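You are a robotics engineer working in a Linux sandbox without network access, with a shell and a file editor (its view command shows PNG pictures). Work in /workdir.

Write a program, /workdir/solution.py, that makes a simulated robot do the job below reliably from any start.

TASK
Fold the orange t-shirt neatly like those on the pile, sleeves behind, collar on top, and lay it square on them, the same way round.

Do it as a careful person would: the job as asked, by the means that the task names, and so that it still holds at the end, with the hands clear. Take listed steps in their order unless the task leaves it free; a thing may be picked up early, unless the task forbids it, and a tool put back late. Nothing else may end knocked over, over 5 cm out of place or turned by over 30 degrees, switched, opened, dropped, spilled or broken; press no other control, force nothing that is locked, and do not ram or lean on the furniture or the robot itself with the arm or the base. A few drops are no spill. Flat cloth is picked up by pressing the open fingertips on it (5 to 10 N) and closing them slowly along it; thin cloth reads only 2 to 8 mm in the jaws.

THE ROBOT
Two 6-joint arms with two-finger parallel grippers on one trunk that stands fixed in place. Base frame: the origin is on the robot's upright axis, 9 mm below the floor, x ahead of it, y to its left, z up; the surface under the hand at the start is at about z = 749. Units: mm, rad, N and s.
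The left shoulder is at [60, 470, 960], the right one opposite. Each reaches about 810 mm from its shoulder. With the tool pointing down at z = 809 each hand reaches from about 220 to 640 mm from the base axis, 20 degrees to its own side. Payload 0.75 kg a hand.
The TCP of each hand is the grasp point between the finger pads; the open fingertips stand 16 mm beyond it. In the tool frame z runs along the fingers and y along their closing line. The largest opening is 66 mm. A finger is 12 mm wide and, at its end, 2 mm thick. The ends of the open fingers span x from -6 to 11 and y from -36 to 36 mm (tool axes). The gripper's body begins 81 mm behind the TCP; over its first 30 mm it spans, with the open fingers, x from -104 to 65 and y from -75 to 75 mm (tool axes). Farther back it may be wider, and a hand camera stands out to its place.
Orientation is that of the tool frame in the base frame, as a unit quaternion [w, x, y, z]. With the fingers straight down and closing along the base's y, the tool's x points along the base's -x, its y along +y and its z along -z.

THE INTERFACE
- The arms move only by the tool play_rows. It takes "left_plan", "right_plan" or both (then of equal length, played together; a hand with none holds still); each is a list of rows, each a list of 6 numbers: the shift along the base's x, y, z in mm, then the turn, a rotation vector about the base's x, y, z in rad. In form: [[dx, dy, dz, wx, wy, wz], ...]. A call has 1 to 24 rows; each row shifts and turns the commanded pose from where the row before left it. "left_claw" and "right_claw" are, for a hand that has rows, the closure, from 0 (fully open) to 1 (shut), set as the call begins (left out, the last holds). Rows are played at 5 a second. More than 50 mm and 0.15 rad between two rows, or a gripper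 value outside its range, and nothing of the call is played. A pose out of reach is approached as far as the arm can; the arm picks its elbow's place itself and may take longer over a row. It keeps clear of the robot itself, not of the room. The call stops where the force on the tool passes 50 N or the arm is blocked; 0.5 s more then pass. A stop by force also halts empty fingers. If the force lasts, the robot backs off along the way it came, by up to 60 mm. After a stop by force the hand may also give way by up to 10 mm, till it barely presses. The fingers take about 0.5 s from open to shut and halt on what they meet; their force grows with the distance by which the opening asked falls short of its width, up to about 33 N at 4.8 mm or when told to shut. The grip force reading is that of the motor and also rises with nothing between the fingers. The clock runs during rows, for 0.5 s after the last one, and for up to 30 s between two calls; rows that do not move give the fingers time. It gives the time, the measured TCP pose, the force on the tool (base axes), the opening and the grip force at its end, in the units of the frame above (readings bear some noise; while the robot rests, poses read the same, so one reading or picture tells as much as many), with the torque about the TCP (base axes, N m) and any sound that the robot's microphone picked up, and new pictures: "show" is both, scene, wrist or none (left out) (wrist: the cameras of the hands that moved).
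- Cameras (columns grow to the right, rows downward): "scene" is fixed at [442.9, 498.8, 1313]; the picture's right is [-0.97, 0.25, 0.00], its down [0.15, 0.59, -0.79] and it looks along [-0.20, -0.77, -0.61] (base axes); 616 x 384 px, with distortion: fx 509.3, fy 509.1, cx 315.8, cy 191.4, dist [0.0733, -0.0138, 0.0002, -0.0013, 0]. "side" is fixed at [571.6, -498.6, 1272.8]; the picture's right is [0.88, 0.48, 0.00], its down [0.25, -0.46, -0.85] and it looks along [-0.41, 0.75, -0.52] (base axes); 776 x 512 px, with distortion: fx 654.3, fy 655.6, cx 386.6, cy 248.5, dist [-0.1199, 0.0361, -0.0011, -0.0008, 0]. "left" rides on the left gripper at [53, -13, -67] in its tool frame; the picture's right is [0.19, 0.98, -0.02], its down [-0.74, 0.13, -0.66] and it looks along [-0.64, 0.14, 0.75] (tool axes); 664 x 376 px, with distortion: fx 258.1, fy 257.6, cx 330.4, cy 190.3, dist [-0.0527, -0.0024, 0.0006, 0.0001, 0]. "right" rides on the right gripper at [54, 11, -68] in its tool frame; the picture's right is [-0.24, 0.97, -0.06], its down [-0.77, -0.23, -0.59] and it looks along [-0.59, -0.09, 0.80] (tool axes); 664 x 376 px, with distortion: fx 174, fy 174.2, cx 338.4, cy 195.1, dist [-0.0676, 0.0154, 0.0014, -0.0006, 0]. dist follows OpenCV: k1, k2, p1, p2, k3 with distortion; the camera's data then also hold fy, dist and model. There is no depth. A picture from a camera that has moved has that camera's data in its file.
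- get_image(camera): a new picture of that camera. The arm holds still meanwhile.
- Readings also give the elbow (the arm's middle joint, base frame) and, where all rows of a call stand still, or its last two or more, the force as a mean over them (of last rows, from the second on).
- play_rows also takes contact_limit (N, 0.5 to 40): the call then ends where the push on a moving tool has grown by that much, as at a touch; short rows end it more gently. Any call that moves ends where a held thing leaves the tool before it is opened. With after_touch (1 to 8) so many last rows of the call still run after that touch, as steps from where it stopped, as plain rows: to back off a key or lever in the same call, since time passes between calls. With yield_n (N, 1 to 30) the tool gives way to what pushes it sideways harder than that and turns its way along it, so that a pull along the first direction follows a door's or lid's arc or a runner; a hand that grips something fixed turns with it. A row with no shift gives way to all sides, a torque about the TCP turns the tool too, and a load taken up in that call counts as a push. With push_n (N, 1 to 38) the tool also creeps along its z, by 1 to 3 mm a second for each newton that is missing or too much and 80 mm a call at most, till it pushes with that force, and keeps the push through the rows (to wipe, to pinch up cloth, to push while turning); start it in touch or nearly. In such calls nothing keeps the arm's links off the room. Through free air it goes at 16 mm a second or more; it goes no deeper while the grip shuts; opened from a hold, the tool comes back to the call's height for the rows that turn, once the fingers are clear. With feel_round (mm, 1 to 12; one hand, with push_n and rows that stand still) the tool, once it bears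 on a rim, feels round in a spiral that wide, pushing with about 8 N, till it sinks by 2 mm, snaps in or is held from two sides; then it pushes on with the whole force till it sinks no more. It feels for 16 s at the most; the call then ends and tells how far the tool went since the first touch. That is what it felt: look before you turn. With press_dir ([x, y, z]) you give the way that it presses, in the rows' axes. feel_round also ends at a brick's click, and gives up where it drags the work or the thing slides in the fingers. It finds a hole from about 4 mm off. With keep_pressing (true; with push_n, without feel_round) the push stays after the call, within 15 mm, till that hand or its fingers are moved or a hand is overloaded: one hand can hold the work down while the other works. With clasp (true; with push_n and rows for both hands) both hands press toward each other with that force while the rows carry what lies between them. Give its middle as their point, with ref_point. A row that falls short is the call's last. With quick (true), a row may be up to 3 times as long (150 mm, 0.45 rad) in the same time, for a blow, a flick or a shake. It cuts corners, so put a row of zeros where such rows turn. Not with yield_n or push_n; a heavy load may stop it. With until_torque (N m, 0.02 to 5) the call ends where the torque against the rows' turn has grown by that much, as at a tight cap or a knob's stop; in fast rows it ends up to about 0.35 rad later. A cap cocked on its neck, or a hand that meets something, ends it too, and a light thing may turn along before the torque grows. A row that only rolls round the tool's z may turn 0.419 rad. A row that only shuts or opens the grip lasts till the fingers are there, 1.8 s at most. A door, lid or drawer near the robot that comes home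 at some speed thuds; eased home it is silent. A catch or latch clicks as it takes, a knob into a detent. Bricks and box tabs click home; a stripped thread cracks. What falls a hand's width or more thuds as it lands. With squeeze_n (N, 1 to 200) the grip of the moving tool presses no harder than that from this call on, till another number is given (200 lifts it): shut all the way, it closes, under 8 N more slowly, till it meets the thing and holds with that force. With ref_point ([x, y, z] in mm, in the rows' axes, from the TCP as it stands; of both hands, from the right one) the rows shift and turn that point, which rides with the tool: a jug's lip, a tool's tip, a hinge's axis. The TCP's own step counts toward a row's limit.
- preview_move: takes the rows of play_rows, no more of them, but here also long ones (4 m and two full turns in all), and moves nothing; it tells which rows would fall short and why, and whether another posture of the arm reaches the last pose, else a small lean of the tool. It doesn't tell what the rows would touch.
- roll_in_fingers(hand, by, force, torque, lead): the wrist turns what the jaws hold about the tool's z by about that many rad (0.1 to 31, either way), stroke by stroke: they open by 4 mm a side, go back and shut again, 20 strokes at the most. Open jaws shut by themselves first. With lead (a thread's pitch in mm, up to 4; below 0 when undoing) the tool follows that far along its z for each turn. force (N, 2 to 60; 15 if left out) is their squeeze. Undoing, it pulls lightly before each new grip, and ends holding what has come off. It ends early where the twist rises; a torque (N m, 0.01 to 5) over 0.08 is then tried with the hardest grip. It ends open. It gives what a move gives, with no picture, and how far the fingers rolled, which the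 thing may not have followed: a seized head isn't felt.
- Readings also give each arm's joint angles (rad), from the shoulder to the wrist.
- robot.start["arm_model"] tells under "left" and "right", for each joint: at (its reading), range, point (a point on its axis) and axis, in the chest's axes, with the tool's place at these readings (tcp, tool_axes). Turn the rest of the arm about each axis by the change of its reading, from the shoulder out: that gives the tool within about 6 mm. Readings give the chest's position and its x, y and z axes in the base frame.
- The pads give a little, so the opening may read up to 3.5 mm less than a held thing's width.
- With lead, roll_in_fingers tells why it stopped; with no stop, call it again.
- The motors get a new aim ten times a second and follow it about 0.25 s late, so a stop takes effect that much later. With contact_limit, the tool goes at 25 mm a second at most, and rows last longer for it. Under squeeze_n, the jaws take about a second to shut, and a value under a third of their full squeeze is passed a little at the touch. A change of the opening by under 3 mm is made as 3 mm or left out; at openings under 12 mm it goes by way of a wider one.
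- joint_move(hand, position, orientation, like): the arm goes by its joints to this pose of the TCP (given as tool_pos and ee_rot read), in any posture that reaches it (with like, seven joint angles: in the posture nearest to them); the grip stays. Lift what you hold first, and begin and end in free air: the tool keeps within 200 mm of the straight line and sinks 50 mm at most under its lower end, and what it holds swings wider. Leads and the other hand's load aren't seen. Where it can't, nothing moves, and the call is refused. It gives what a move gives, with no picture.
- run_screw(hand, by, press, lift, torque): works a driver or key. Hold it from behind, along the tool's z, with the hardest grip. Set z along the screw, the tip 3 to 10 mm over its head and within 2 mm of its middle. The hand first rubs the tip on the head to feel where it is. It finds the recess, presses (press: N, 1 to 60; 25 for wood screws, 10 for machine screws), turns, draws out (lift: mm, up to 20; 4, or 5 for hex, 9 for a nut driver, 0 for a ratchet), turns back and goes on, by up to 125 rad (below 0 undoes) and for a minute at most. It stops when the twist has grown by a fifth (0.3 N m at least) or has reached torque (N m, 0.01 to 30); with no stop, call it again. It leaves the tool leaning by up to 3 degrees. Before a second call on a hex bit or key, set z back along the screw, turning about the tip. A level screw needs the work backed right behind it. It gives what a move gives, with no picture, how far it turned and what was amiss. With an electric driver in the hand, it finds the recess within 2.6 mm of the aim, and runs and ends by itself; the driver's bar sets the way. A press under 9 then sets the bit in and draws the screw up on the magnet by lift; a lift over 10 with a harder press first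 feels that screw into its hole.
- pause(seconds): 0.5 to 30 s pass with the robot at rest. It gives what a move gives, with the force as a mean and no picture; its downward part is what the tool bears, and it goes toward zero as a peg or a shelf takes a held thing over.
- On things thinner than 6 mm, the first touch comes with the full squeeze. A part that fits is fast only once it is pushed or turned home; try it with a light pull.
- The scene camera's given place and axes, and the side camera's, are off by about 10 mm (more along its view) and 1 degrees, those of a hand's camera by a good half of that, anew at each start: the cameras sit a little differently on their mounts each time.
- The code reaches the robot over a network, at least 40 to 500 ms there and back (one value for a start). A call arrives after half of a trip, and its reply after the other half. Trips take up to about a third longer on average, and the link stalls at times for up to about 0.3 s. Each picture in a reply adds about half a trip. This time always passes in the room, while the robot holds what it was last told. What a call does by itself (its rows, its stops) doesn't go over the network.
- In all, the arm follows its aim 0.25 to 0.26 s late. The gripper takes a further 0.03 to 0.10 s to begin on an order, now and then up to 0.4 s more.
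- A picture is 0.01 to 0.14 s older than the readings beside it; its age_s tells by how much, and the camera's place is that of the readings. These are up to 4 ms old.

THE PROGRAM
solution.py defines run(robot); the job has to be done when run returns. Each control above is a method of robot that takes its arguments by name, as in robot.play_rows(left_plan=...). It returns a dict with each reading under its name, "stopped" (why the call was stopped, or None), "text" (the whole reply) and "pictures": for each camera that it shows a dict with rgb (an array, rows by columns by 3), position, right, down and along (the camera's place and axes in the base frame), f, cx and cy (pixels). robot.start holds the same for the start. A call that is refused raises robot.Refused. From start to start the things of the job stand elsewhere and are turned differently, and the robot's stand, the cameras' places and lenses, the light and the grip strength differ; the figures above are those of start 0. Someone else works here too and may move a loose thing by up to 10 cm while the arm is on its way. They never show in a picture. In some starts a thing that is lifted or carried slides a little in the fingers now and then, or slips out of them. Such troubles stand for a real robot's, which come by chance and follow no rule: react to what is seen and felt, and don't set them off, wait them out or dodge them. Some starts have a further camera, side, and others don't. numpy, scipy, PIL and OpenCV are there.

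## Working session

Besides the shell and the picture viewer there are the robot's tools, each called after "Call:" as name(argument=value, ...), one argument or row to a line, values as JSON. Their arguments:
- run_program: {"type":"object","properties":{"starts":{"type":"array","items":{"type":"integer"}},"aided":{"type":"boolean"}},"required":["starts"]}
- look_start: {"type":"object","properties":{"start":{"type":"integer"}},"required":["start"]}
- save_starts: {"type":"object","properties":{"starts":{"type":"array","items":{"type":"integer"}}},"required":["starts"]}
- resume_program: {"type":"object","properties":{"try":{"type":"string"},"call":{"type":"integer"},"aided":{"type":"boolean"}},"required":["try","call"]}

Start 0 reads:
clock: 0.0
left_tool_pos: [339.1, 97.8, 1008.5]
left_ee_rot: [-0.007, 0.002, 1.0, 0.009]
left_contact_force: [-0.7, -0.1, 0.6]
left_torque: [0.0, 0.0, 0.01]
left_grip_width: 65.9
left_grip_force: 0.1
left_joint angles: [0.927, 0.393, 0.0, 1.197, 0.0, 1.574, 0.922]
left_elbow: [162.0, 334.1, 1214.0]
right_tool_pos: [330.4, -123.5, 1019.1]
right_ee_rot: [-0.006, -0.001, 1.0, -0.008]
right_contact_force: [-0.5, -0.1, -1.1]
right_torque: [-0.04, 0.0, -0.02]
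right_grip_width: 65.9
right_grip_force: 0.1
right_joint angles: [0.908, 0.293, 0.0, 1.314, 0.0, 1.553, 0.906]
right_elbow: [147.9, -356.8, 1229.9]
chest position: [0.1, 0.0, 960.0]
chest axes: [[1.0, 0.0, 0.0], [0.0, 1.0, 0.0], [0.0, 0.0, 1.0]]
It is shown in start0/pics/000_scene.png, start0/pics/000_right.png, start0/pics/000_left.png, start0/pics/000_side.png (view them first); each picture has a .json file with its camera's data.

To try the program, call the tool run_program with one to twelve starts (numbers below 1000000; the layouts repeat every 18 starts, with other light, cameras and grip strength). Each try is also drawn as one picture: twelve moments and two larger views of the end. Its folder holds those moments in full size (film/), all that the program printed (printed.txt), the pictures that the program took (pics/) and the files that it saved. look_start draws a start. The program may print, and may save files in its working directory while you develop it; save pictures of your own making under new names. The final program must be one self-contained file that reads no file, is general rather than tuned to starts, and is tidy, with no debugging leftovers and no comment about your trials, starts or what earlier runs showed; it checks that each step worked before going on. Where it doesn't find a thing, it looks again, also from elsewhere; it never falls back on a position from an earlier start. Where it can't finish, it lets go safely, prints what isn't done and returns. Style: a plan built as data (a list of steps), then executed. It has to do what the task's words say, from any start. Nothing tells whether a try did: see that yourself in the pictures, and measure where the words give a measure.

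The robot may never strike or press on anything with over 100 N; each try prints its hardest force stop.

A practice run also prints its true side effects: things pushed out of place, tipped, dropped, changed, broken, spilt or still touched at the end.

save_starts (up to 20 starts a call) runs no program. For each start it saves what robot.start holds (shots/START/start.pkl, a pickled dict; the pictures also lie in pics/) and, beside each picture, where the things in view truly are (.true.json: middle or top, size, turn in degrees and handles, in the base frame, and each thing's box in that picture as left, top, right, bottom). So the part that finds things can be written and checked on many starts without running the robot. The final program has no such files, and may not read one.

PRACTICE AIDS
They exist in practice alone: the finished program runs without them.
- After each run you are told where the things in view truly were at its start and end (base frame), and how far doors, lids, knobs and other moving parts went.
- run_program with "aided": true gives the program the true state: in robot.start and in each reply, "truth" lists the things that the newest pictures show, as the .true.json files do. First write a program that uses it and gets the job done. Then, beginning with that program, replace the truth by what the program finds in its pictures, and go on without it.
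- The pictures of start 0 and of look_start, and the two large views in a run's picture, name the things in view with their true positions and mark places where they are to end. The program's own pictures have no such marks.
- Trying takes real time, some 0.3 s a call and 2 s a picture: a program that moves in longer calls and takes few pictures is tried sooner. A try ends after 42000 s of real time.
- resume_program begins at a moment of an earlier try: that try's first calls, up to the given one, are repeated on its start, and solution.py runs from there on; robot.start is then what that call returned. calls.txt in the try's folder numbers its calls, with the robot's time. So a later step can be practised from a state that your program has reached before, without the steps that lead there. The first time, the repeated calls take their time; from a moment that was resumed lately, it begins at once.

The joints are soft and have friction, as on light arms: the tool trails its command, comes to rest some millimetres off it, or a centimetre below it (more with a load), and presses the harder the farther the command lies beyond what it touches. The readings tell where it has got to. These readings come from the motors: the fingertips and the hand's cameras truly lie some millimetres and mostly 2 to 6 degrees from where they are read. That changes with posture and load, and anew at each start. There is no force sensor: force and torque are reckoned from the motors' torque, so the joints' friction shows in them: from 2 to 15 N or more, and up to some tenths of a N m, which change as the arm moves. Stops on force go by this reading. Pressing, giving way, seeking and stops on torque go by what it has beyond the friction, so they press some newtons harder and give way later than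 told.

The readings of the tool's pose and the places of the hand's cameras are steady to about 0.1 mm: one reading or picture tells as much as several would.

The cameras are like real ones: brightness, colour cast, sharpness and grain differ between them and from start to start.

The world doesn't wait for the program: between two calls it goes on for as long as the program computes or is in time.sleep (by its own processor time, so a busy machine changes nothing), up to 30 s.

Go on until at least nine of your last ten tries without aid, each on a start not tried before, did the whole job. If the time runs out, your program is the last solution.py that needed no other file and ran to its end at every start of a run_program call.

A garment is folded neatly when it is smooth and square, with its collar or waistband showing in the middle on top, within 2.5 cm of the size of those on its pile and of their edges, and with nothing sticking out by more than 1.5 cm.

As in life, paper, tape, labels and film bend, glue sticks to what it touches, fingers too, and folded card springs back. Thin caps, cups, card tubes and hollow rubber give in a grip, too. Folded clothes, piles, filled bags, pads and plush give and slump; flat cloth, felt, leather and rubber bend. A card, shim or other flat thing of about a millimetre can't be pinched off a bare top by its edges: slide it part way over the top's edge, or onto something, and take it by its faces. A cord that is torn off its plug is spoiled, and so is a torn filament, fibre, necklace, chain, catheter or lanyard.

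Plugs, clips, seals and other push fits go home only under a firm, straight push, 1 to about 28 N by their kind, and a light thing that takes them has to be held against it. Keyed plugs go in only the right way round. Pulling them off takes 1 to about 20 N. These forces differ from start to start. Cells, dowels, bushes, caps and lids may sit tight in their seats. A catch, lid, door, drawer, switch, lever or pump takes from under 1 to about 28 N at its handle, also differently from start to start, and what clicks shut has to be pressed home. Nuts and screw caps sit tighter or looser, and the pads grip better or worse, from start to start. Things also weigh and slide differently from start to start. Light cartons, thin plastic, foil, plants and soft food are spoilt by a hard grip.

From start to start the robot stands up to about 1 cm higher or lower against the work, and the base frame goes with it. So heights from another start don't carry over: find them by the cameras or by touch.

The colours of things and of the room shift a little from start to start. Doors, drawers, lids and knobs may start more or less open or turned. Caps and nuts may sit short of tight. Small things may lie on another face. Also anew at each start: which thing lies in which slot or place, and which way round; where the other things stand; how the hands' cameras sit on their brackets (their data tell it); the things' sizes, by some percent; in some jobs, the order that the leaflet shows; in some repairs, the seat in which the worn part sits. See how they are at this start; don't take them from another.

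```bash
cd /workdir && ls -laR . | head -50 && cat start0/pics/*.json; nproc; free -g; python3 -c "import cv2, scipy, numpy; print(cv2.__version__, scipy.__version__, numpy.__version__)"
```

```text
.:
total 16
drwxr-xr-x  4 agent agent 4096 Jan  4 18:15 .
drwxr-xr-x 22 root  root  4096 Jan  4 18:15 ..
drwxr-xr-x  2 agent agent 4096 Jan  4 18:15 pics
drwxr-xr-x  3 agent agent 4096 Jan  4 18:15 start0

./pics:
total 8
drwxr-xr-x 2 agent agent 4096 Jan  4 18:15 .
drwxr-xr-x 4 agent agent 4096 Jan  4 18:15 ..

./start0:
total 12
drwxr-xr-x 3 agent agent 4096 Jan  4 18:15 .
drwxr-xr-x 4 agent agent 4096 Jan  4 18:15 ..
drwxr-xr-x 2 agent agent 4096 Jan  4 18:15 pics

./start0/pics:
total 1440
drwxr-xr-x 2 agent agent   4096 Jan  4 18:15 .
drwxr-xr-x 3 agent agent   4096 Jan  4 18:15 ..
-rw-r--r-- 1 agent agent    270 Jan  1  1970 000_left.json
-rw-r--r-- 1 agent agent 265908 Jan  1  1970 000_left.png
-rw-r--r-- 1 agent agent    274 Jan  1  1970 000_right.json
-rw-r--r-- 1 agent agent 342179 Jan  1  1970 000_right.png
-rw-r--r-- 1 agent agent    274 Jan  1  1970 000_scene.json
-rw-r--r-- 1 agent agent 296873 Jan  1  1970 000_scene.png
-rw-r--r-- 1 agent agent    274 Jan  1  1970 000_side.json
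-rw-r--r-- 1 agent agent 538028 Jan  1  1970 000_side.png
{"position": [286.0, 84.6, 1076.6], "right": [-0.1853, 0.9819, 0.0379], "down": [0.75, 0.1164, 0.6511], "along": [0.635, 0.1491, -0.758], "f": 258.1, "cx": 330.4, "cy": 190.3, "fy": 257.6, "dist": [-0.0527, -0.0024, 0.0006, 0.0001, 0], "model": "radial", "age_s": 0.039}{"position": [278.3, -110.5, 1087.1], "right": [0.2392, 0.97, 0.0447], "down": [0.7783, -0.219, 0.5884], "along": [0.5806, -0.1059, -0.8073], "f": 174.0, "cx": 338.4, "cy": 195.1, "fy": 174.2, "dist": [-0.0676, 0.0154, 0.0014, -0.0006, 0], "model": "radial", "age_s": 0.032}{"position": [442.9, 498.8, 1313.0], "right": [-0.9679, 0.2512, 0.0], "down": [0.1528, 0.5885, -0.7939], "along": [-0.1995, -0.7684, -0.608], "f": 509.3, "cx": 315.8, "cy": 191.4, "fy": 509.1, "dist": [0.0733, -0.0138, 0.0002, -0.0013, 0], "model": "radial", "age_s": 0.045}{"position": [571.6, -498.6, 1272.8], "right": [0.8785, 0.4777, 0.0], "down": [0.248, -0.4561, -0.8547], "along": [-0.4083, 0.7509, -0.5191], "f": 654.3, "cx": 386.6, "cy": 248.5, "fy": 655.6, "dist": [-0.1199, 0.0361, -0.0011, -0.0008, 0], "model": "radial", "age_s": 0.03}2
               total        used        free      shared  buff/cache   available
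Mem:               3           0           3           0           0           3
Swap:              0           0           0
4.12.0 1.16.1 2.3.5
```

View /workdir/start0/pics/000_scene.png

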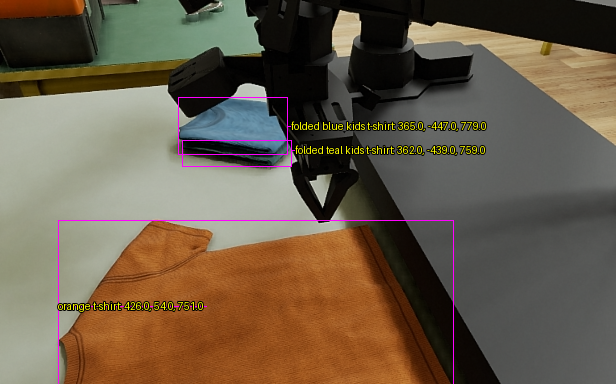

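View /workdir/start0/pics/000_side.png

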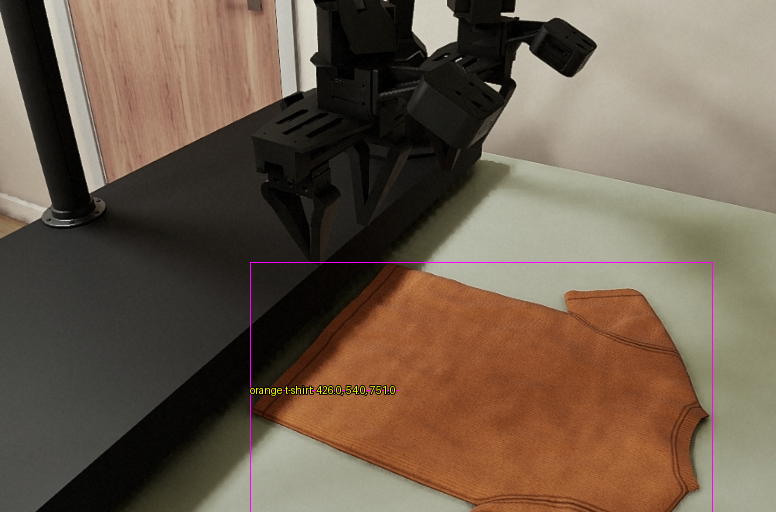

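View /workdir/start0/pics/000_left.png

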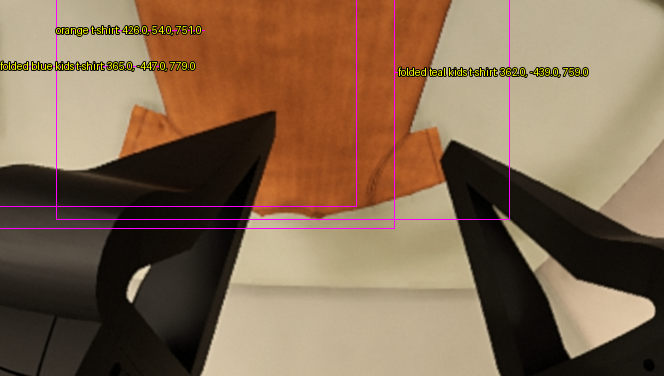

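View /workdir/start0/pics/000_right.png

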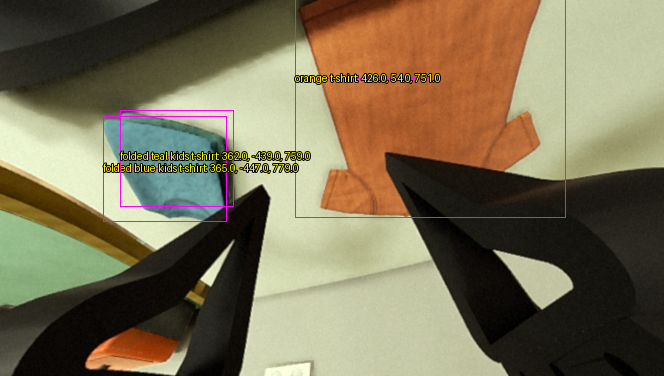

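Call:
save_starts(
  starts=[0,1,2,3,4,5,6,7,8,9,10,11,12,13,14,15,16,17],
)

```text
shots/0: start.pkl, pics/000_scene.true.json, pics/000_right.true.json, pics/000_left.true.json, pics/000_side.true.json
shots/1: start.pkl, pics/000_scene.true.json, pics/000_right.true.json, pics/000_left.true.json, pics/000_side.true.json
shots/2: start.pkl, pics/000_scene.true.json, pics/000_right.true.json, pics/000_left.true.json, pics/000_side.true.json
shots/3: start.pkl, pics/000_scene.true.json, pics/000_right.true.json, pics/000_left.true.json, pics/000_side.true.json
shots/4: start.pkl, pics/000_scene.true.json, pics/000_right.true.json, pics/000_left.true.json, pics/000_side.true.json
shots/5: start.pkl, pics/000_scene.true.json, pics/000_right.true.json, pics/000_left.true.json, pics/000_side.true.json
shots/6: start.pkl, pics/000_scene.true.json, pics/000_right.true.json, pics/000_left.true.json, pics/000_side.true.json
shots/7: start.pkl, pics/000_scene.true.json, pics/000_right.true.json, pics/000_left.true.json, pics/000_side.true.json
shots/8: start.pkl, pics/000_scene.true.json, pics/000_right.true.json, pics/000_left.true.json, pics/000_side.true.json
shots/9: start.pkl, pics/000_scene.true.json, pics/000_right.true.json, pics/000_left.true.json, pics/000_side.true.json
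shots/10: start.pkl, pics/000_scene.true.json, pics/000_right.true.json, pics/000_left.true.json, pics/000_side.true.json
shots/11: start.pkl, pics/000_scene.true.json, pics/000_right.true.json, pics/000_left.true.json, pics/000_side.true.json
shots/12: start.pkl, pics/000_scene.true.json, pics/000_right.true.json, pics/000_left.true.json, pics/000_side.true.json
shots/13: start.pkl, pics/000_scene.true.json, pics/000_right.true.json, pics/000_left.true.json, pics/000_side.true.json
shots/14: start.pkl, pics/000_scene.true.json, pics/000_right.true.json, pics/000_left.true.json, pics/000_side.true.json
shots/15: start.pkl, pics/000_scene.true.json, pics/000_right.true.json, pics/000_left.true.json, pics/000_side.true.json
shots/16: start.pkl, pics/000_scene.true.json, pics/000_right.true.json, pics/000_left.true.json, pics/000_side.true.json
shots/17: start.pkl, pics/000_scene.true.json, pics/000_right.true.json, pics/000_left.true.json, pics/000_side.true.json
```

```bash
cd /workdir && ls shots/0 shots/0/pics; cat shots/0/pics/000_scene.true.json; echo; python3 -c "
import pickle, json
d=pickle.load(open('shots/0/start.pkl','rb'))
for k,v in d.items():
    if k=='pictures':
        for c,p in v.items(): print(c,{a:(b if a!='rgb' else b.shape) for a,b in p.items()})
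    else: print(k,v)
for s in range(18):
    seen={}
    for c in ['scene','right','left','side']:
        try:
            t=json.load(open(f'shots/{s}/pics/000_{c}.true.json'))
        except Exception as e: continue
        for o in (t if isinstance(t,list) else t['things']):
            o=dict(o); o.pop('box',None); seen[o['name']]=o
    print(s)
    for o in seen.values(): print('   ',o)
"
```

```text
shots/0:
pics
start.pkl

shots/0/pics:
000_left.json
000_left.png
000_left.true.json
000_right.json
000_right.png
000_right.true.json
000_scene.json
000_scene.png
000_scene.true.json
000_side.json
000_side.png
000_side.true.json
{"time_s": 0.0, "things": [{"name": "orange t-shirt", "centre": [426.0, 54.0, 751.0], "corners": [[197.0, -117.0, 751.0], [545.0, -196.0, 752.0], [535.0, 309.0, 752.0], [191.0, 216.0, 751.0]], "top_z": 758.0, "own_corners": [[197.0, -117.0, 751.0], [191.0, 216.0, 751.0], [535.0, 309.0, 752.0], [545.0, -196.0, 752.0]], "lies_open": 1.0, "neck": [628.0, 58.0, 751.0], "box": [58, 220, 453, 389]}, {"name": "folded blue kids t-shirt", "centre": [365.0, -447.0, 779.0], "corners": [[394.0, -573.0, 785.0], [488.0, -412.0, 786.0], [301.0, -331.0, 782.0], [230.0, -451.0, 781.0]], "top_z": 790.0, "box": [178, 97, 287, 154]}, {"name": "folded teal kids t-shirt", "centre": [362.0, -439.0, 759.0], "corners": [[385.0, -565.0, 766.0], [487.0, -410.0, 766.0], [304.0, -320.0, 762.0], [228.0, -437.0, 761.0]], "top_z": 769.0, "box": [182, 140, 291, 166]}]}
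stopped None
text clock: 0.0
left_tool_pos: [339.1, 97.8, 1008.5]
left_ee_rot: [-0.007, 0.002, 1.0, 0.009]
left_contact_force: [-0.7, -0.1, 0.6]
left_torque: [0.0, 0.0, 0.01]
left_grip_width: 65.9
left_grip_force: 0.1
left_joint angles: [0.927, 0.393, 0.0, 1.197, 0.0, 1.574, 0.922]
left_elbow: [162.0, 334.1, 1214.0]
right_tool_pos: [330.4, -123.5, 1019.1]
right_ee_rot: [-0.006, -0.001, 1.0, -0.008]
right_contact_force: [-0.5, -0.1, -1.1]
right_torque: [-0.04, 0.0, -0.02]
right_grip_width: 65.9
right_grip_force: 0.1
right_joint angles: [0.908, 0.293, 0.0, 1.314, 0.0, 1.553, 0.906]
right_elbow: [147.9, -356.8, 1229.9]
chest position: [0.1, 0.0, 960.0]
chest axes: [[1.0, 0.0, 0.0], [0.0, 1.0, 0.0], [0.0, 0.0, 1.0]]
clock 0.0
left_tool_pos [339.1, 97.8, 1008.5]
left_ee_rot [-0.007, 0.002, 1.0, 0.009]
left_contact_force [-0.7, -0.1, 0.6]
left_torque [0.0, 0.0, 0.01]
left_grip_width 65.9
left_grip_force 0.1
left_joint angles [0.927, 0.393, 0.0, 1.197, 0.0, 1.574, 0.922]
left_elbow [162.0, 334.1, 1214.0]
right_tool_pos [330.4, -123.5, 1019.1]
right_ee_rot [-0.006, -0.001, 1.0, -0.008]
right_contact_force [-0.5, -0.1, -1.1]
right_torque [-0.04, 0.0, -0.02]
right_grip_width 65.9
right_grip_force 0.1
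right_joint angles [0.908, 0.293, 0.0, 1.314, 0.0, 1.553, 0.906]
right_elbow [147.9, -356.8, 1229.9]
chest position [0.1, 0.0, 960.0]
chest axes [[1.0, 0.0, 0.0], [0.0, 1.0, 0.0], [0.0, 0.0, 1.0]]
scene {'position': array([ 442.9,  498.8, 1313. ]), 'right': array([-0.9679,  0.2512,  0.    ]), 'down': array([ 0.1528,  0.5885, -0.7939]), 'along': array([-0.1995, -0.7684, -0.608 ]), 'f': 509.3, 'cx': 315.8, 'cy': 191.4, 'fy': 509.1, 'dist': array([ 0.0733, -0.0138,  0.0002, -0.0013,  0.    ]), 'model': 'radial', 'age_s': 0.045, 'rgb': (384, 616, 3)}
right {'position': array([ 278.3, -110.5, 1087.1]), 'right': array([0.2392, 0.97  , 0.0447]), 'down': array([ 0.7783, -0.219 ,  0.5884]), 'along': array([ 0.5806, -0.1059, -0.8073]), 'f': 174.0, 'cx': 338.4, 'cy': 195.1, 'fy': 174.2, 'dist': array([-0.0676,  0.0154,  0.0014, -0.0006,  0.    ]), 'model': 'radial', 'age_s': 0.032, 'rgb': (376, 664, 3)}
left {'position': array([ 286. ,   84.6, 1076.6]), 'right': array([-0.1853,  0.9819,  0.0379]), 'down': array([0.75  , 0.1164, 0.6511]), 'along': array([ 0.635 ,  0.1491, -0.758 ]), 'f': 258.1, 'cx': 330.4, 'cy': 190.3, 'fy': 257.6, 'dist': array([-0.0527, -0.0024,  0.0006,  0.0001,  0.    ]), 'model': 'radial', 'age_s': 0.039, 'rgb': (376, 664, 3)}
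side {'position': array([ 571.6, -498.6, 1272.8]), 'right': array([0.8785, 0.4777, 0.    ]), 'down': array([ 0.248 , -0.4561, -0.8547]), 'along': array([-0.4083,  0.7509, -0.5191]), 'f': 654.3, 'cx': 386.6, 'cy': 248.5, 'fy': 655.6, 'dist': array([-0.1199,  0.0361, -0.0011, -0.0008,  0.    ]), 'model': 'radial', 'age_s': 0.03, 'rgb': (512, 776, 3)}
arm_model {'left': {'at': [0.92712, 0.3934, 0.0, 1.19747, 0.0007, 1.57376, 0.92241], 'range': [[-3.05433, 3.05433], [-1.81514, 1.22173], [0.0, 0.0], [0.03491, 3.10669], [-3.05433, 3.05433], [-1.8326, 2.19911], [-3.05433, 3.05433]], 'point': [[60.0, 470.0, -48.1], [60.0, 470.0, 0.0], [60.0, 470.0, 0.0], [162.0, 334.0, 254.2], [282.0, 174.1, 250.2], [342.0, 94.1, 248.2], [340.5, 96.0, 143.5]], 'axis': [[0.0, 0.0, -1.0], [0.7999, 0.6002, 0.0], [0.0, 0.0, 0.0], [0.7999, 0.6002, 0.0], [-0.6, 0.7997, 0.0202], [0.7999, 0.6002, -0.0006], [0.0145, -0.0182, 0.9997]], 'slides': [False, False, False, False, False, False, False], 'tcp': [339.2, 97.7, 48.5], 'tool_axes': [[-0.9999, 0.0038, 0.0138], [0.0041, 0.9998, 0.0182], [-0.0137, 0.0182, -0.9997]]}, 'right': {'at': [0.90827, 0.29339, 0.0, 1.31458, -0.00017, 1.55404, 0.90495], 'range': [[-3.05433, 3.05433], [-1.81514, 1.22173], [0.0, 0.0], [0.03491, 3.10669], [-3.05433, 3.05433], [-1.8326, 2.19911], [-3.05433, 3.05433]], 'point': [[60.0, -470.0, -48.0], [60.0, -470.0, 0.0], [60.0, -470.0, 0.0], [148.4, -356.7, 270.0], [271.4, -199.1, 262.5], [332.8, -120.3, 258.8], [331.5, -122.0, 154.1]], 'axis': [[0.0, 0.0, 1.0], [-0.7885, 0.6151, 0.0], [0.0, 0.0, 0.0], [-0.7885, 0.6151, 0.0], [0.6147, 0.7879, -0.0371], [-0.7885, 0.6151, -0.0003], [-0.0124, -0.0163, -0.9998]], 'slides': [False, False, False, False, False, False, False], 'tcp': [330.4, -123.5, 59.1], 'tool_axes': [[-0.9999, -0.0024, 0.0116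], [-0.0026, 0.9999, -0.0163], [-0.0116, -0.0163, -0.9998]]}}
0
    {'name': 'orange t-shirt', 'centre': [426.0, 54.0, 751.0], 'corners': [[197.0, -117.0, 751.0], [545.0, -196.0, 752.0], [535.0, 309.0, 752.0], [191.0, 216.0, 751.0]], 'top_z': 758.0, 'own_corners': [[197.0, -117.0, 751.0], [191.0, 216.0, 751.0], [535.0, 309.0, 752.0], [545.0, -196.0, 752.0]], 'lies_open': 1.0, 'neck': [628.0, 58.0, 751.0]}
    {'name': 'folded blue kids t-shirt', 'centre': [365.0, -447.0, 779.0], 'corners': [[394.0, -573.0, 785.0], [488.0, -412.0, 786.0], [301.0, -331.0, 782.0], [230.0, -451.0, 781.0]], 'top_z': 790.0}
    {'name': 'folded teal kids t-shirt', 'centre': [362.0, -439.0, 759.0], 'corners': [[385.0, -565.0, 766.0], [487.0, -410.0, 766.0], [304.0, -320.0, 762.0], [228.0, -437.0, 761.0]], 'top_z': 769.0}
1
    {'name': 'orange t-shirt', 'centre': [454.0, 50.0, 741.0], 'corners': [[488.0, -225.0, 741.0], [639.0, 256.0, 741.0], [282.0, 278.0, 741.0], [183.0, -40.0, 740.0]], 'top_z': 746.0, 'own_corners': [[183.0, -40.0, 740.0], [282.0, 278.0, 741.0], [639.0, 256.0, 741.0], [488.0, -225.0, 741.0]], 'lies_open': 1.0, 'neck': [647.0, -11.0, 740.0]}
    {'name': 'folded blue kids t-shirt', 'centre': [322.0, -393.0, 769.0], 'corners': [[243.0, -502.0, 771.0], [439.0, -447.0, 774.0], [370.0, -274.0, 775.0], [191.0, -373.0, 771.0]], 'top_z': 779.0}
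    {'name': 'folded teal kids t-shirt', 'centre': [314.0, -390.0, 748.0], 'corners': [[230.0, -495.0, 751.0], [428.0, -449.0, 755.0], [367.0, -274.0, 756.0], [184.0, -364.0, 752.0]], 'top_z': 758.0}
2
    {'name': 'orange t-shirt', 'centre': [434.0, 71.0, 735.0], 'corners': [[569.0, -172.0, 736.0], [528.0, 331.0, 736.0], [190.0, 218.0, 735.0], [217.0, -114.0, 735.0]], 'top_z': 741.0, 'own_corners': [[217.0, -114.0, 735.0], [190.0, 218.0, 735.0], [528.0, 331.0, 736.0], [569.0, -172.0, 736.0]], 'lies_open': 1.0, 'neck': [636.0, 87.0, 734.0]}
    {'name': 'folded blue kids t-shirt', 'centre': [395.0, -358.0, 763.0], 'corners': [[310.0, -463.0, 765.0], [509.0, -418.0, 769.0], [448.0, -242.0, 770.0], [265.0, -332.0, 766.0]], 'top_z': 773.0}
3
    {'name': 'orange t-shirt', 'centre': [443.0, 148.0, 750.0], 'corners': [[554.0, -106.0, 750.0], [560.0, 399.0, 750.0], [213.0, 317.0, 750.0], [209.0, -16.0, 749.0]], 'top_z': 755.0, 'own_corners': [[209.0, -16.0, 749.0], [213.0, 317.0, 750.0], [560.0, 399.0, 750.0], [554.0, -106.0, 750.0]], 'lies_open': 1.0, 'neck': [645.0, 145.0, 749.0]}
    {'name': 'folded blue kids t-shirt', 'centre': [487.0, -297.0, 778.0], 'corners': [[406.0, -405.0, 780.0], [603.0, -353.0, 783.0], [536.0, -179.0, 784.0], [356.0, -275.0, 780.0]], 'top_z': 788.0}
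    {'name': 'folded teal kids t-shirt', 'centre': [479.0, -294.0, 757.0], 'corners': [[393.0, -398.0, 760.0], [592.0, -355.0, 764.0], [534.0, -179.0, 765.0], [350.0, -266.0, 761.0]], 'top_z': 767.0}
4
    {'name': 'orange t-shirt', 'centre': [419.0, 124.0, 732.0], 'corners': [[185.0, -38.0, 732.0], [530.0, -130.0, 733.0], [538.0, 375.0, 733.0], [190.0, 295.0, 732.0]], 'top_z': 738.0, 'own_corners': [[185.0, -38.0, 732.0], [190.0, 295.0, 732.0], [538.0, 375.0, 733.0], [530.0, -130.0, 733.0]], 'lies_open': 1.0, 'neck': [622.0, 121.0, 732.0]}
    {'name': 'folded blue kids t-shirt', 'centre': [522.0, -335.0, 760.0], 'corners': [[414.0, -415.0, 762.0], [618.0, -420.0, 766.0], [603.0, -235.0, 767.0], [402.0, -276.0, 763.0]], 'top_z': 771.0}
    {'name': 'folded teal kids t-shirt', 'centre': [515.0, -329.0, 740.0], 'corners': [[404.0, -405.0, 742.0], [607.0, -419.0, 747.0], [600.0, -234.0, 747.0], [399.0, -266.0, 743.0]], 'top_z': 750.0}
5
    {'name': 'orange t-shirt', 'centre': [462.0, 50.0, 746.0], 'corners': [[243.0, -133.0, 745.0], [595.0, -193.0, 746.0], [558.0, 310.0, 746.0], [219.0, 199.0, 746.0]], 'top_z': 751.0, 'own_corners': [[243.0, -133.0, 745.0], [219.0, 199.0, 746.0], [558.0, 310.0, 746.0], [595.0, -193.0, 746.0]], 'lies_open': 1.0, 'neck': [664.0, 65.0, 745.0]}
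    {'name': 'folded blue kids t-shirt', 'centre': [351.0, -357.0, 774.0], 'corners': [[243.0, -438.0, 776.0], [447.0, -443.0, 779.0], [432.0, -258.0, 781.0], [232.0, -299.0, 777.0]], 'top_z': 784.0}
    {'name': 'folded teal kids t-shirt', 'centre': [344.0, -352.0, 753.0], 'corners': [[233.0, -427.0, 756.0], [436.0, -442.0, 760.0], [430.0, -257.0, 761.0], [228.0, -288.0, 757.0]], 'top_z': 764.0}
6
    {'name': 'orange t-shirt', 'centre': [437.0, 25.0, 751.0], 'corners': [[534.0, -234.0, 751.0], [567.0, 269.0, 751.0], [216.0, 206.0, 751.0], [194.0, -126.0, 750.0]], 'top_z': 756.0, 'own_corners': [[194.0, -126.0, 750.0], [216.0, 206.0, 751.0], [567.0, 269.0, 751.0], [534.0, -234.0, 751.0]], 'lies_open': 1.0, 'neck': [639.0, 12.0, 750.0]}
    {'name': 'folded blue kids t-shirt', 'centre': [414.0, -426.0, 779.0], 'corners': [[411.0, -560.0, 781.0], [541.0, -403.0, 784.0], [386.0, -301.0, 785.0], [294.0, -484.0, 781.0]], 'top_z': 789.0}
    {'name': 'folded teal kids t-shirt', 'centre': [406.0, -428.0, 758.0], 'corners': [[396.0, -562.0, 761.0], [533.0, -411.0, 765.0], [383.0, -302.0, 766.0], [284.0, -480.0, 762.0]], 'top_z': 768.0}
7
    {'name': 'orange t-shirt', 'centre': [428.0, 58.0, 741.0], 'corners': [[202.0, -117.0, 741.0], [551.0, -190.0, 742.0], [533.0, 314.0, 742.0], [190.0, 216.0, 741.0]], 'top_z': 747.0, 'own_corners': [[202.0, -117.0, 741.0], [190.0, 216.0, 741.0], [533.0, 314.0, 742.0], [551.0, -190.0, 742.0]], 'lies_open': 1.0, 'neck': [630.0, 65.0, 741.0]}
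    {'name': 'folded blue kids t-shirt', 'centre': [352.0, -408.0, 769.0], 'corners': [[253.0, -500.0, 771.0], [457.0, -483.0, 775.0], [422.0, -301.0, 776.0], [227.0, -363.0, 772.0]], 'top_z': 780.0}
    {'name': 'folded teal kids t-shirt', 'centre': [345.0, -404.0, 749.0], 'corners': [[243.0, -490.0, 752.0], [446.0, -483.0, 756.0], [419.0, -300.0, 757.0], [223.0, -353.0, 753.0]], 'top_z': 759.0}
8
    {'name': 'orange t-shirt', 'centre': [502.0, 137.0, 736.0], 'corners': [[286.0, -49.0, 736.0], [638.0, -104.0, 737.0], [594.0, 398.0, 737.0], [256.0, 282.0, 736.0]], 'top_z': 742.0, 'own_corners': [[286.0, -49.0, 736.0], [256.0, 282.0, 736.0], [594.0, 398.0, 737.0], [638.0, -104.0, 737.0]], 'lies_open': 1.0, 'neck': [704.0, 155.0, 736.0]}
    {'name': 'folded blue kids t-shirt', 'centre': [517.0, -346.0, 764.0], 'corners': [[599.0, -446.0, 770.0], [612.0, -260.0, 771.0], [408.0, -269.0, 767.0], [398.0, -409.0, 766.0]], 'top_z': 775.0}
    {'name': 'folded teal kids t-shirt', 'centre': [511.0, -340.0, 744.0], 'corners': [[588.0, -443.0, 751.0], [610.0, -259.0, 751.0], [407.0, -259.0, 747.0], [390.0, -397.0, 746.0]], 'top_z': 754.0}
9
    {'name': 'orange t-shirt', 'centre': [458.0, 109.0, 745.0], 'corners': [[548.0, -153.0, 746.0], [596.0, 349.0, 746.0], [243.0, 297.0, 745.0], [212.0, -35.0, 745.0]], 'top_z': 751.0, 'own_corners': [[212.0, -35.0, 745.0], [243.0, 297.0, 745.0], [596.0, 349.0, 746.0], [548.0, -153.0, 746.0]], 'lies_open': 1.0, 'neck': [660.0, 90.0, 745.0]}
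    {'name': 'folded blue kids t-shirt', 'centre': [544.0, -319.0, 773.0], 'corners': [[601.0, -434.0, 779.0], [656.0, -256.0, 780.0], [455.0, -220.0, 776.0], [414.0, -353.0, 775.0]], 'top_z': 784.0}
    {'name': 'folded teal kids t-shirt', 'centre': [540.0, -311.0, 753.0], 'corners': [[591.0, -429.0, 760.0], [654.0, -254.0, 760.0], [456.0, -209.0, 756.0], [408.0, -340.0, 755.0]], 'top_z': 763.0}
10
    {'name': 'orange t-shirt', 'centre': [453.0, 52.0, 739.0], 'corners': [[218.0, -110.0, 738.0], [563.0, -202.0, 739.0], [571.0, 302.0, 740.0], [224.0, 223.0, 739.0]], 'top_z': 744.0, 'own_corners': [[218.0, -110.0, 738.0], [224.0, 223.0, 739.0], [571.0, 302.0, 740.0], [563.0, -202.0, 739.0]], 'lies_open': 1.0, 'neck': [655.0, 48.0, 738.0]}
    {'name': 'folded blue kids t-shirt', 'centre': [492.0, -397.0, 767.0], 'corners': [[400.0, -495.0, 769.0], [602.0, -464.0, 772.0], [554.0, -285.0, 774.0], [364.0, -360.0, 770.0]], 'top_z': 777.0}
    {'name': 'folded teal kids t-shirt', 'centre': [485.0, -393.0, 746.0], 'corners': [[389.0, -487.0, 749.0], [591.0, -465.0, 753.0], [552.0, -284.0, 754.0], [359.0, -350.0, 750.0]], 'top_z': 757.0}
11
    {'name': 'orange t-shirt', 'centre': [486.0, 125.0, 735.0], 'corners': [[279.0, -72.0, 734.0], [634.0, -109.0, 735.0], [565.0, 391.0, 735.0], [234.0, 258.0, 734.0]], 'top_z': 740.0, 'own_corners': [[279.0, -72.0, 734.0], [234.0, 258.0, 734.0], [565.0, 391.0, 735.0], [634.0, -109.0, 735.0]], 'lies_open': 1.0, 'neck': [687.0, 153.0, 734.0]}
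    {'name': 'folded blue kids t-shirt', 'centre': [461.0, -283.0, 762.0], 'corners': [[356.0, -367.0, 764.0], [560.0, -366.0, 768.0], [539.0, -182.0, 769.0], [340.0, -229.0, 765.0]], 'top_z': 773.0}
    {'name': 'folded teal kids t-shirt', 'centre': [454.0, -278.0, 742.0], 'corners': [[549.0, -366.0, 749.0], [537.0, -181.0, 750.0], [336.0, -218.0, 746.0], [346.0, -357.0, 745.0]], 'top_z': 752.0}
12
    {'name': 'orange t-shirt', 'centre': [491.0, -32.0, 738.0], 'corners': [[326.0, -266.0, 737.0], [681.0, -233.0, 739.0], [517.0, 244.0, 739.0], [217.0, 49.0, 738.0]], 'top_z': 745.0, 'own_corners': [[326.0, -266.0, 737.0], [217.0, 49.0, 738.0], [517.0, 244.0, 739.0], [681.0, -233.0, 739.0]], 'lies_open': 1.0, 'neck': [682.0, 34.0, 737.0]}
    {'name': 'folded blue kids t-shirt', 'centre': [355.0, -532.0, 766.0], 'corners': [[393.0, -655.0, 771.0], [475.0, -488.0, 773.0], [283.0, -420.0, 769.0], [221.0, -545.0, 768.0]], 'top_z': 776.0}
    {'name': 'folded teal kids t-shirt', 'centre': [352.0, -524.0, 745.0], 'corners': [[384.0, -648.0, 752.0], [474.0, -486.0, 753.0], [285.0, -409.0, 749.0], [217.0, -531.0, 748.0]], 'top_z': 756.0}
13
    {'name': 'orange t-shirt', 'centre': [496.0, 137.0, 746.0], 'corners': [[606.0, -117.0, 746.0], [615.0, 387.0, 746.0], [267.0, 307.0, 746.0], [262.0, -26.0, 745.0]], 'top_z': 752.0, 'own_corners': [[262.0, -26.0, 745.0], [267.0, 307.0, 746.0], [615.0, 387.0, 746.0], [606.0, -117.0, 746.0]], 'lies_open': 1.0, 'neck': [699.0, 134.0, 745.0]}
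    {'name': 'folded blue kids t-shirt', 'centre': [406.0, -284.0, 774.0], 'corners': [[494.0, -379.0, 779.0], [496.0, -193.0, 780.0], [293.0, -215.0, 776.0], [291.0, -354.0, 776.0]], 'top_z': 784.0}
    {'name': 'folded teal kids t-shirt', 'centre': [400.0, -278.0, 753.0], 'corners': [[483.0, -376.0, 760.0], [494.0, -191.0, 761.0], [291.0, -204.0, 757.0], [283.0, -343.0, 756.0]], 'top_z': 763.0}
14
    {'name': 'orange t-shirt', 'centre': [468.0, 156.0, 744.0], 'corners': [[334.0, -96.0, 743.0], [683.0, -19.0, 744.0], [458.0, 433.0, 744.0], [186.0, 202.0, 744.0]], 'top_z': 749.0, 'own_corners': [[334.0, -96.0, 743.0], [186.0, 202.0, 744.0], [458.0, 433.0, 744.0], [683.0, -19.0, 744.0]], 'lies_open': 1.0, 'neck': [649.0, 246.0, 743.0]}
15
    {'name': 'orange t-shirt', 'centre': [513.0, 161.0, 743.0], 'corners': [[653.0, -78.0, 743.0], [600.0, 424.0, 743.0], [265.0, 303.0, 743.0], [299.0, -28.0, 742.0]], 'top_z': 748.0, 'own_corners': [[299.0, -28.0, 742.0], [265.0, 303.0, 743.0], [600.0, 424.0, 743.0], [653.0, -78.0, 743.0]], 'lies_open': 1.0, 'neck': [714.0, 182.0, 742.0]}
    {'name': 'folded blue kids t-shirt', 'centre': [615.0, -296.0, 771.0], 'corners': [[568.0, -422.0, 773.0], [742.0, -316.0, 776.0], [628.0, -168.0, 778.0], [483.0, -312.0, 774.0]], 'top_z': 781.0}
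    {'name': 'folded teal kids t-shirt', 'centre': [606.0, -295.0, 750.0], 'corners': [[554.0, -419.0, 753.0], [732.0, -321.0, 757.0], [626.0, -169.0, 758.0], [474.0, -305.0, 754.0]], 'top_z': 761.0}
16
    {'name': 'orange t-shirt', 'centre': [455.0, -81.0, 740.0], 'corners': [[205.0, -218.0, 740.0], [538.0, -346.0, 741.0], [599.0, 155.0, 740.0], [245.0, 112.0, 740.0]], 'top_z': 746.0, 'own_corners': [[205.0, -218.0, 740.0], [245.0, 112.0, 740.0], [599.0, 155.0, 740.0], [538.0, -346.0, 741.0]], 'lies_open': 1.0, 'neck': [656.0, -106.0, 739.0]}
    {'name': 'folded blue kids t-shirt', 'centre': [384.0, -523.0, 768.0], 'corners': [[449.0, -634.0, 774.0], [491.0, -453.0, 775.0], [288.0, -431.0, 771.0], [256.0, -567.0, 770.0]], 'top_z': 778.0}
    {'name': 'folded teal kids t-shirt', 'centre': [379.0, -516.0, 748.0], 'corners': [[439.0, -630.0, 754.0], [489.0, -451.0, 755.0], [288.0, -420.0, 751.0], [250.0, -554.0, 750.0]], 'top_z': 758.0}
    {'name': 'socket switch', 'centre': [815.0, -542.0, 1025.0], 'handles': [[813.0, -542.0, 1017.0]], 'moves': 'turns', 'axis': [-0.13, -0.99, 0.0], 'pivot': [817.0, -542.0, 1025.0], 'now': -7.0, 'shut_open': [-7.0, 7.0]}
17
    {'name': 'orange t-shirt', 'centre': [466.0, 27.0, 746.0], 'corners': [[484.0, -250.0, 747.0], [663.0, 222.0, 747.0], [308.0, 264.0, 746.0], [190.0, -47.0, 746.0]], 'top_z': 752.0, 'own_corners': [[190.0, -47.0, 746.0], [308.0, 264.0, 746.0], [663.0, 222.0, 747.0], [484.0, -250.0, 747.0]], 'lies_open': 1.0, 'neck': [655.0, -45.0, 746.0]}
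    {'name': 'folded blue kids t-shirt', 'centre': [316.0, -423.0, 774.0], 'corners': [[390.0, -529.0, 780.0], [418.0, -345.0, 781.0], [214.0, -339.0, 777.0], [193.0, -477.0, 776.0]], 'top_z': 785.0}
    {'name': 'folded teal kids t-shirt', 'centre': [311.0, -417.0, 754.0], 'corners': [[379.0, -525.0, 761.0], [416.0, -344.0, 762.0], [213.0, -328.0, 758.0], [185.0, -464.0, 757.0]], 'top_z': 764.0}
```

```bash
cd /workdir && mkdir -p v && python3 -c "
import cv2, numpy as np
for c in ['scene','right','left','side']:
    ims=[]
    for s in range(18):
        im=cv2.imread(f'shots/{s}/pics/000_{c}.png')
        print(c,s,im.shape if im is not None else None)
        im=cv2.resize(im,(480,290))
        cv2.putText(im,str(s),(5,25),0,0.9,(0,255,255),2)
        ims.append(im)
    ims+= [ims[0]*0]*2
    cv2.imwrite(f'v/all_{c}.png',np.vstack([np.hstack(ims[i*4:i*4+4]) for i in range(5)]))
" | awk '{printf "%s | ", $0}'; python3 -c "
import pickle,numpy as np
for s in range(18):
    d=pickle.load(open(f'/workdir/shots/{s}/start.pkl','rb'))
    print(s,d['left_tool_pos'],d['right_tool_pos'],d['chest position'],[(c,p['position'].round().tolist(),p['f'],p['model']) for c,p in d['pictures'].items()])
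"
```

```text
scene 0 (384, 616, 3) | scene 1 (384, 616, 3) | scene 2 (384, 616, 3) | scene 3 (384, 616, 3) | scene 4 (384, 616, 3) | scene 5 (384, 616, 3) | scene 6 (384, 616, 3) | scene 7 (384, 616, 3) | scene 8 (384, 616, 3) | scene 9 (384, 616, 3) | scene 10 (384, 616, 3) | scene 11 (384, 616, 3) | scene 12 (384, 616, 3) | scene 13 (384, 616, 3) | scene 14 (384, 616, 3) | scene 15 (384, 616, 3) | scene 16 (384, 616, 3) | scene 17 (384, 616, 3) | right 0 (376, 664, 3) | right 1 (376, 664, 3) | right 2 (376, 664, 3) | right 3 (376, 664, 3) | right 4 (376, 664, 3) | right 5 (376, 664, 3) | right 6 (376, 664, 3) | right 7 (376, 664, 3) | right 8 (376, 664, 3) | right 9 (376, 664, 3) | right 10 (376, 664, 3) | right 11 (376, 664, 3) | right 12 (376, 664, 3) | right 13 (376, 664, 3) | right 14 (376, 664, 3) | right 15 (376, 664, 3) | right 16 (376, 664, 3) | right 17 (376, 664, 3) | left 0 (376, 664, 3) | left 1 (376, 664, 3) | left 2 (376, 664, 3) | left 3 (376, 664, 3) | left 4 (376, 664, 3) | left 5 (376, 664, 3) | left 6 (376, 664, 3) | left 7 (376, 664, 3) | left 8 (376, 664, 3) | left 9 (376, 664, 3) | left 10 (376, 664, 3) | left 11 (376, 664, 3) | left 12 (376, 664, 3) | left 13 (376, 664, 3) | left 14 (376, 664, 3) | left 15 (376, 664, 3) | left 16 (376, 664, 3) | left 17 (376, 664, 3) | side 0 (512, 776, 3) | side 1 (512, 776, 3) | side 2 (512, 776, 3) | side 3 (512, 776, 3) | side 4 (512, 776, 3) | side 5 (512, 776, 3) | side 6 (512, 776, 3) | side 7 (512, 776, 3) | side 8 (512, 776, 3) | side 9 (512, 776, 3) | side 10 (512, 776, 3) | side 11 (512, 776, 3) | side 12 (512, 776, 3) | side 13 (512, 776, 3) | side 14 (512, 776, 3) | side 15 (512, 776, 3) | side 16 (512, 776, 3) | side 17 (512, 776, 3) | 0 [339.1, 97.8, 1008.5] [330.4, -123.5, 1019.1] [0.1, 0.0, 960.0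] [('scene', [443.0, 499.0, 1313.0], 509.3, 'radial'), ('right', [278.0, -110.0, 1087.0], 174.0, 'radial'), ('left', [286.0, 85.0, 1077.0], 258.1, 'radial'), ('side', [572.0, -499.0, 1273.0], 654.3, 'radial')]
1 [322.6, 145.3, 1016.2] [338.1, -99.9, 1032.5] [0.0, 0.2, 960.1] [('scene', [769.0, 240.0, 1335.0], 509.6, 'radial'), ('right', [288.0, -84.0, 1100.0], 195.0, 'radial'), ('left', [276.0, 127.0, 1084.0], 176.3, 'radial'), ('side', [542.0, -480.0, 1271.0], 667.4, 'radial')]
2 [373.2, 188.2, 1018.2] [281.4, -62.9, 1062.4] [-0.0, -0.1, 959.9] [('scene', [-58.0, 395.0, 1367.0], 519.5, 'radial'), ('right', [227.0, -49.0, 1128.0], 162.3, 'radial'), ('left', [320.0, 176.0, 1086.0], 158.4, 'radial'), ('side', [671.0, -330.0, 1281.0], 660.8, 'radial')]
3 [381.2, 255.4, 1066.2] [343.7, -77.4, 1024.4] [-0.2, -0.1, 959.8] [('scene', [746.0, 80.0, 1438.0], 514.4, 'radial'), ('right', [297.0, -58.0, 1090.0], 211.4, 'radial'), ('left', [330.0, 248.0, 1134.0], 191.5, 'radial'), ('side', [132.0, -337.0, 1444.0], 641.4, 'radial')]
4 [376.0, 240.1, 977.2] [341.9, -80.9, 1001.6] [0.0, -0.0, 959.8] [('scene', [762.0, 337.0, 1294.0], 514.4, 'radial'), ('right', [290.0, -71.0, 1067.0], 169.1, 'radial'), ('left', [330.0, 230.0, 1043.0], 213.7, 'radial'), ('side', [-120.0, 416.0, 1255.0], 635.0, 'radial')]
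5 [374.6, 184.8, 1007.5] [328.8, -126.5, 996.4] [0.1, 0.2, 960.1] [('scene', [715.0, 311.0, 1366.0], 519.5, 'radial'), ('right', [280.0, -105.0, 1063.0], 148.4, 'radial'), ('left', [320.0, 174.0, 1076.0], 131.0, 'radial'), ('side', [429.0, -494.0, 1297.0], 641.4, 'radial')]
6 [385.1, 159.7, 952.0] [333.1, -114.9, 985.0] [0.1, 0.1, 960.0] [('scene', [-22.0, 458.0, 1324.0], 530.0, 'radial'), ('right', [287.0, -104.0, 1051.0], 135.0, 'radial'), ('left', [330.0, 146.0, 1020.0], 168.7, 'radial'), ('side', [718.0, 326.0, 1323.0], 647.8, 'radial')]
7 [371.5, 190.7, 983.1] [376.2, -179.7, 1005.2] [0.1, -0.1, 959.9] [('scene', [-92.0, 468.0, 1268.0], 519.5, 'radial'), ('right', [327.0, -158.0, 1071.0], 204.5, 'radial'), ('left', [327.0, 184.0, 1047.0], 165.7, 'radial'), ('side', [688.0, -186.0, 1414.0], 641.4, 'radial')]
8 [355.2, 219.2, 1043.8] [347.1, -51.4, 965.3] [0.0, -0.1, 960.0] [('scene', [701.0, 355.0, 1410.0], 497.8, 'radial'), ('right', [303.0, -43.0, 1028.0], 222.7, 'radial'), ('left', [303.0, 207.0, 1113.0], 174.1, 'radial'), ('side', [625.0, -277.0, 1400.0], 628.7, 'radial')]
9 [360.5, 211.0, 989.4] [343.1, -78.6, 968.3] [-0.3, -0.0, 960.2] [('scene', [780.0, 35.0, 1388.0], 519.5, 'radial'), ('right', [294.0, -67.0, 1036.0], 227.4, 'radial'), ('left', [316.0, 193.0, 1053.0], 166.0, 'radial'), ('side', [366.0, 629.0, 1261.0], 647.8, 'radial')]
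10 [411.2, 236.2, 991.6] [330.4, -123.8, 1025.5] [0.1, -0.2, 960.0] [('scene', [716.0, 379.0, 1322.0], 514.4, 'radial'), ('right', [281.0, -114.0, 1090.0], 160.2, 'radial'), ('left', [368.0, 223.0, 1055.0], 209.6, 'radial'), ('side', [462.0, -428.0, 1322.0], 660.8, 'radial')]
11 [411.3, 338.3, 1014.4] [276.9, -81.0, 1057.8] [-0.1, -0.0, 960.2] [('scene', [690.0, 486.0, 1411.0], 519.5, 'radial'), ('right', [226.0, -60.0, 1124.0], 164.5, 'radial'), ('left', [361.0, 330.0, 1082.0], 182.4, 'radial'), ('side', [765.0, -273.0, 1303.0], 641.4, 'radial')]
12 [341.2, 87.2, 967.2] [395.1, -268.1, 1005.6] [-0.0, -0.0, 959.9] [('scene', [751.0, -227.0, 1420.0], 524.7, 'radial'), ('right', [343.0, -258.0, 1068.0], 188.3, 'radial'), ('left', [297.0, 69.0, 1034.0], 195.6, 'radial'), ('side', [86.0, -381.0, 1456.0], 654.3, 'radial')]
13 [428.2, 280.6, 972.3] [349.2, -38.8, 1021.0] [0.0, 0.1, 960.0] [('scene', [682.0, 453.0, 1381.0], 519.5, 'radial'), ('right', [304.0, -25.0, 1084.0], 185.3, 'radial'), ('left', [379.0, 271.0, 1038.0], 213.3, 'radial'), ('side', [529.0, -316.0, 1381.0], 660.8, 'radial')]
14 [365.3, 250.5, 1057.3] [285.5, -35.7, 1068.0] [0.1, 0.0, 960.0] [('scene', [739.0, 107.0, 1434.0], 514.4, 'radial'), ('right', [242.0, -19.0, 1132.0], 129.7, 'radial'), ('left', [313.0, 243.0, 1126.0], 152.8, 'radial'), ('side', [322.0, -398.0, 1347.0], 660.8, 'radial')]
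15 [420.4, 363.3, 967.6] [346.9, -53.5, 995.1] [-0.1, 0.1, 960.0] [('scene', [-3.0, 382.0, 1431.0], 524.7, 'radial'), ('right', [296.0, -36.0, 1060.0], 172.8, 'radial'), ('left', [374.0, 350.0, 1033.0], 214.2, 'radial'), ('side', [774.0, 72.0, 1429.0], 635.0, 'radial')]
16 [341.5, 91.6, 1026.9] [424.6, -336.4, 1029.5] [-0.1, 0.0, 960.0] [('scene', [713.0, -386.0, 1434.0], 524.7, 'radial'), ('right', [379.0, -318.0, 1097.0], 210.2, 'radial'), ('left', [294.0, 83.0, 1090.0], 147.7, 'radial'), ('side', [575.0, 307.0, 1433.0], 654.3, 'radial')]
17 [330.9, 125.3, 1048.1] [317.7, -154.7, 1034.3] [0.3, -0.0, 959.9] [('scene', [574.0, 402.0, 1373.0], 519.5, 'radial'), ('right', [271.0, -136.0, 1101.0], 178.1, 'radial'), ('left', [278.0, 113.0, 1116.0], 157.8, 'radial'), ('side', [724.0, -283.0, 1373.0], 635.0, 'radial')]
```

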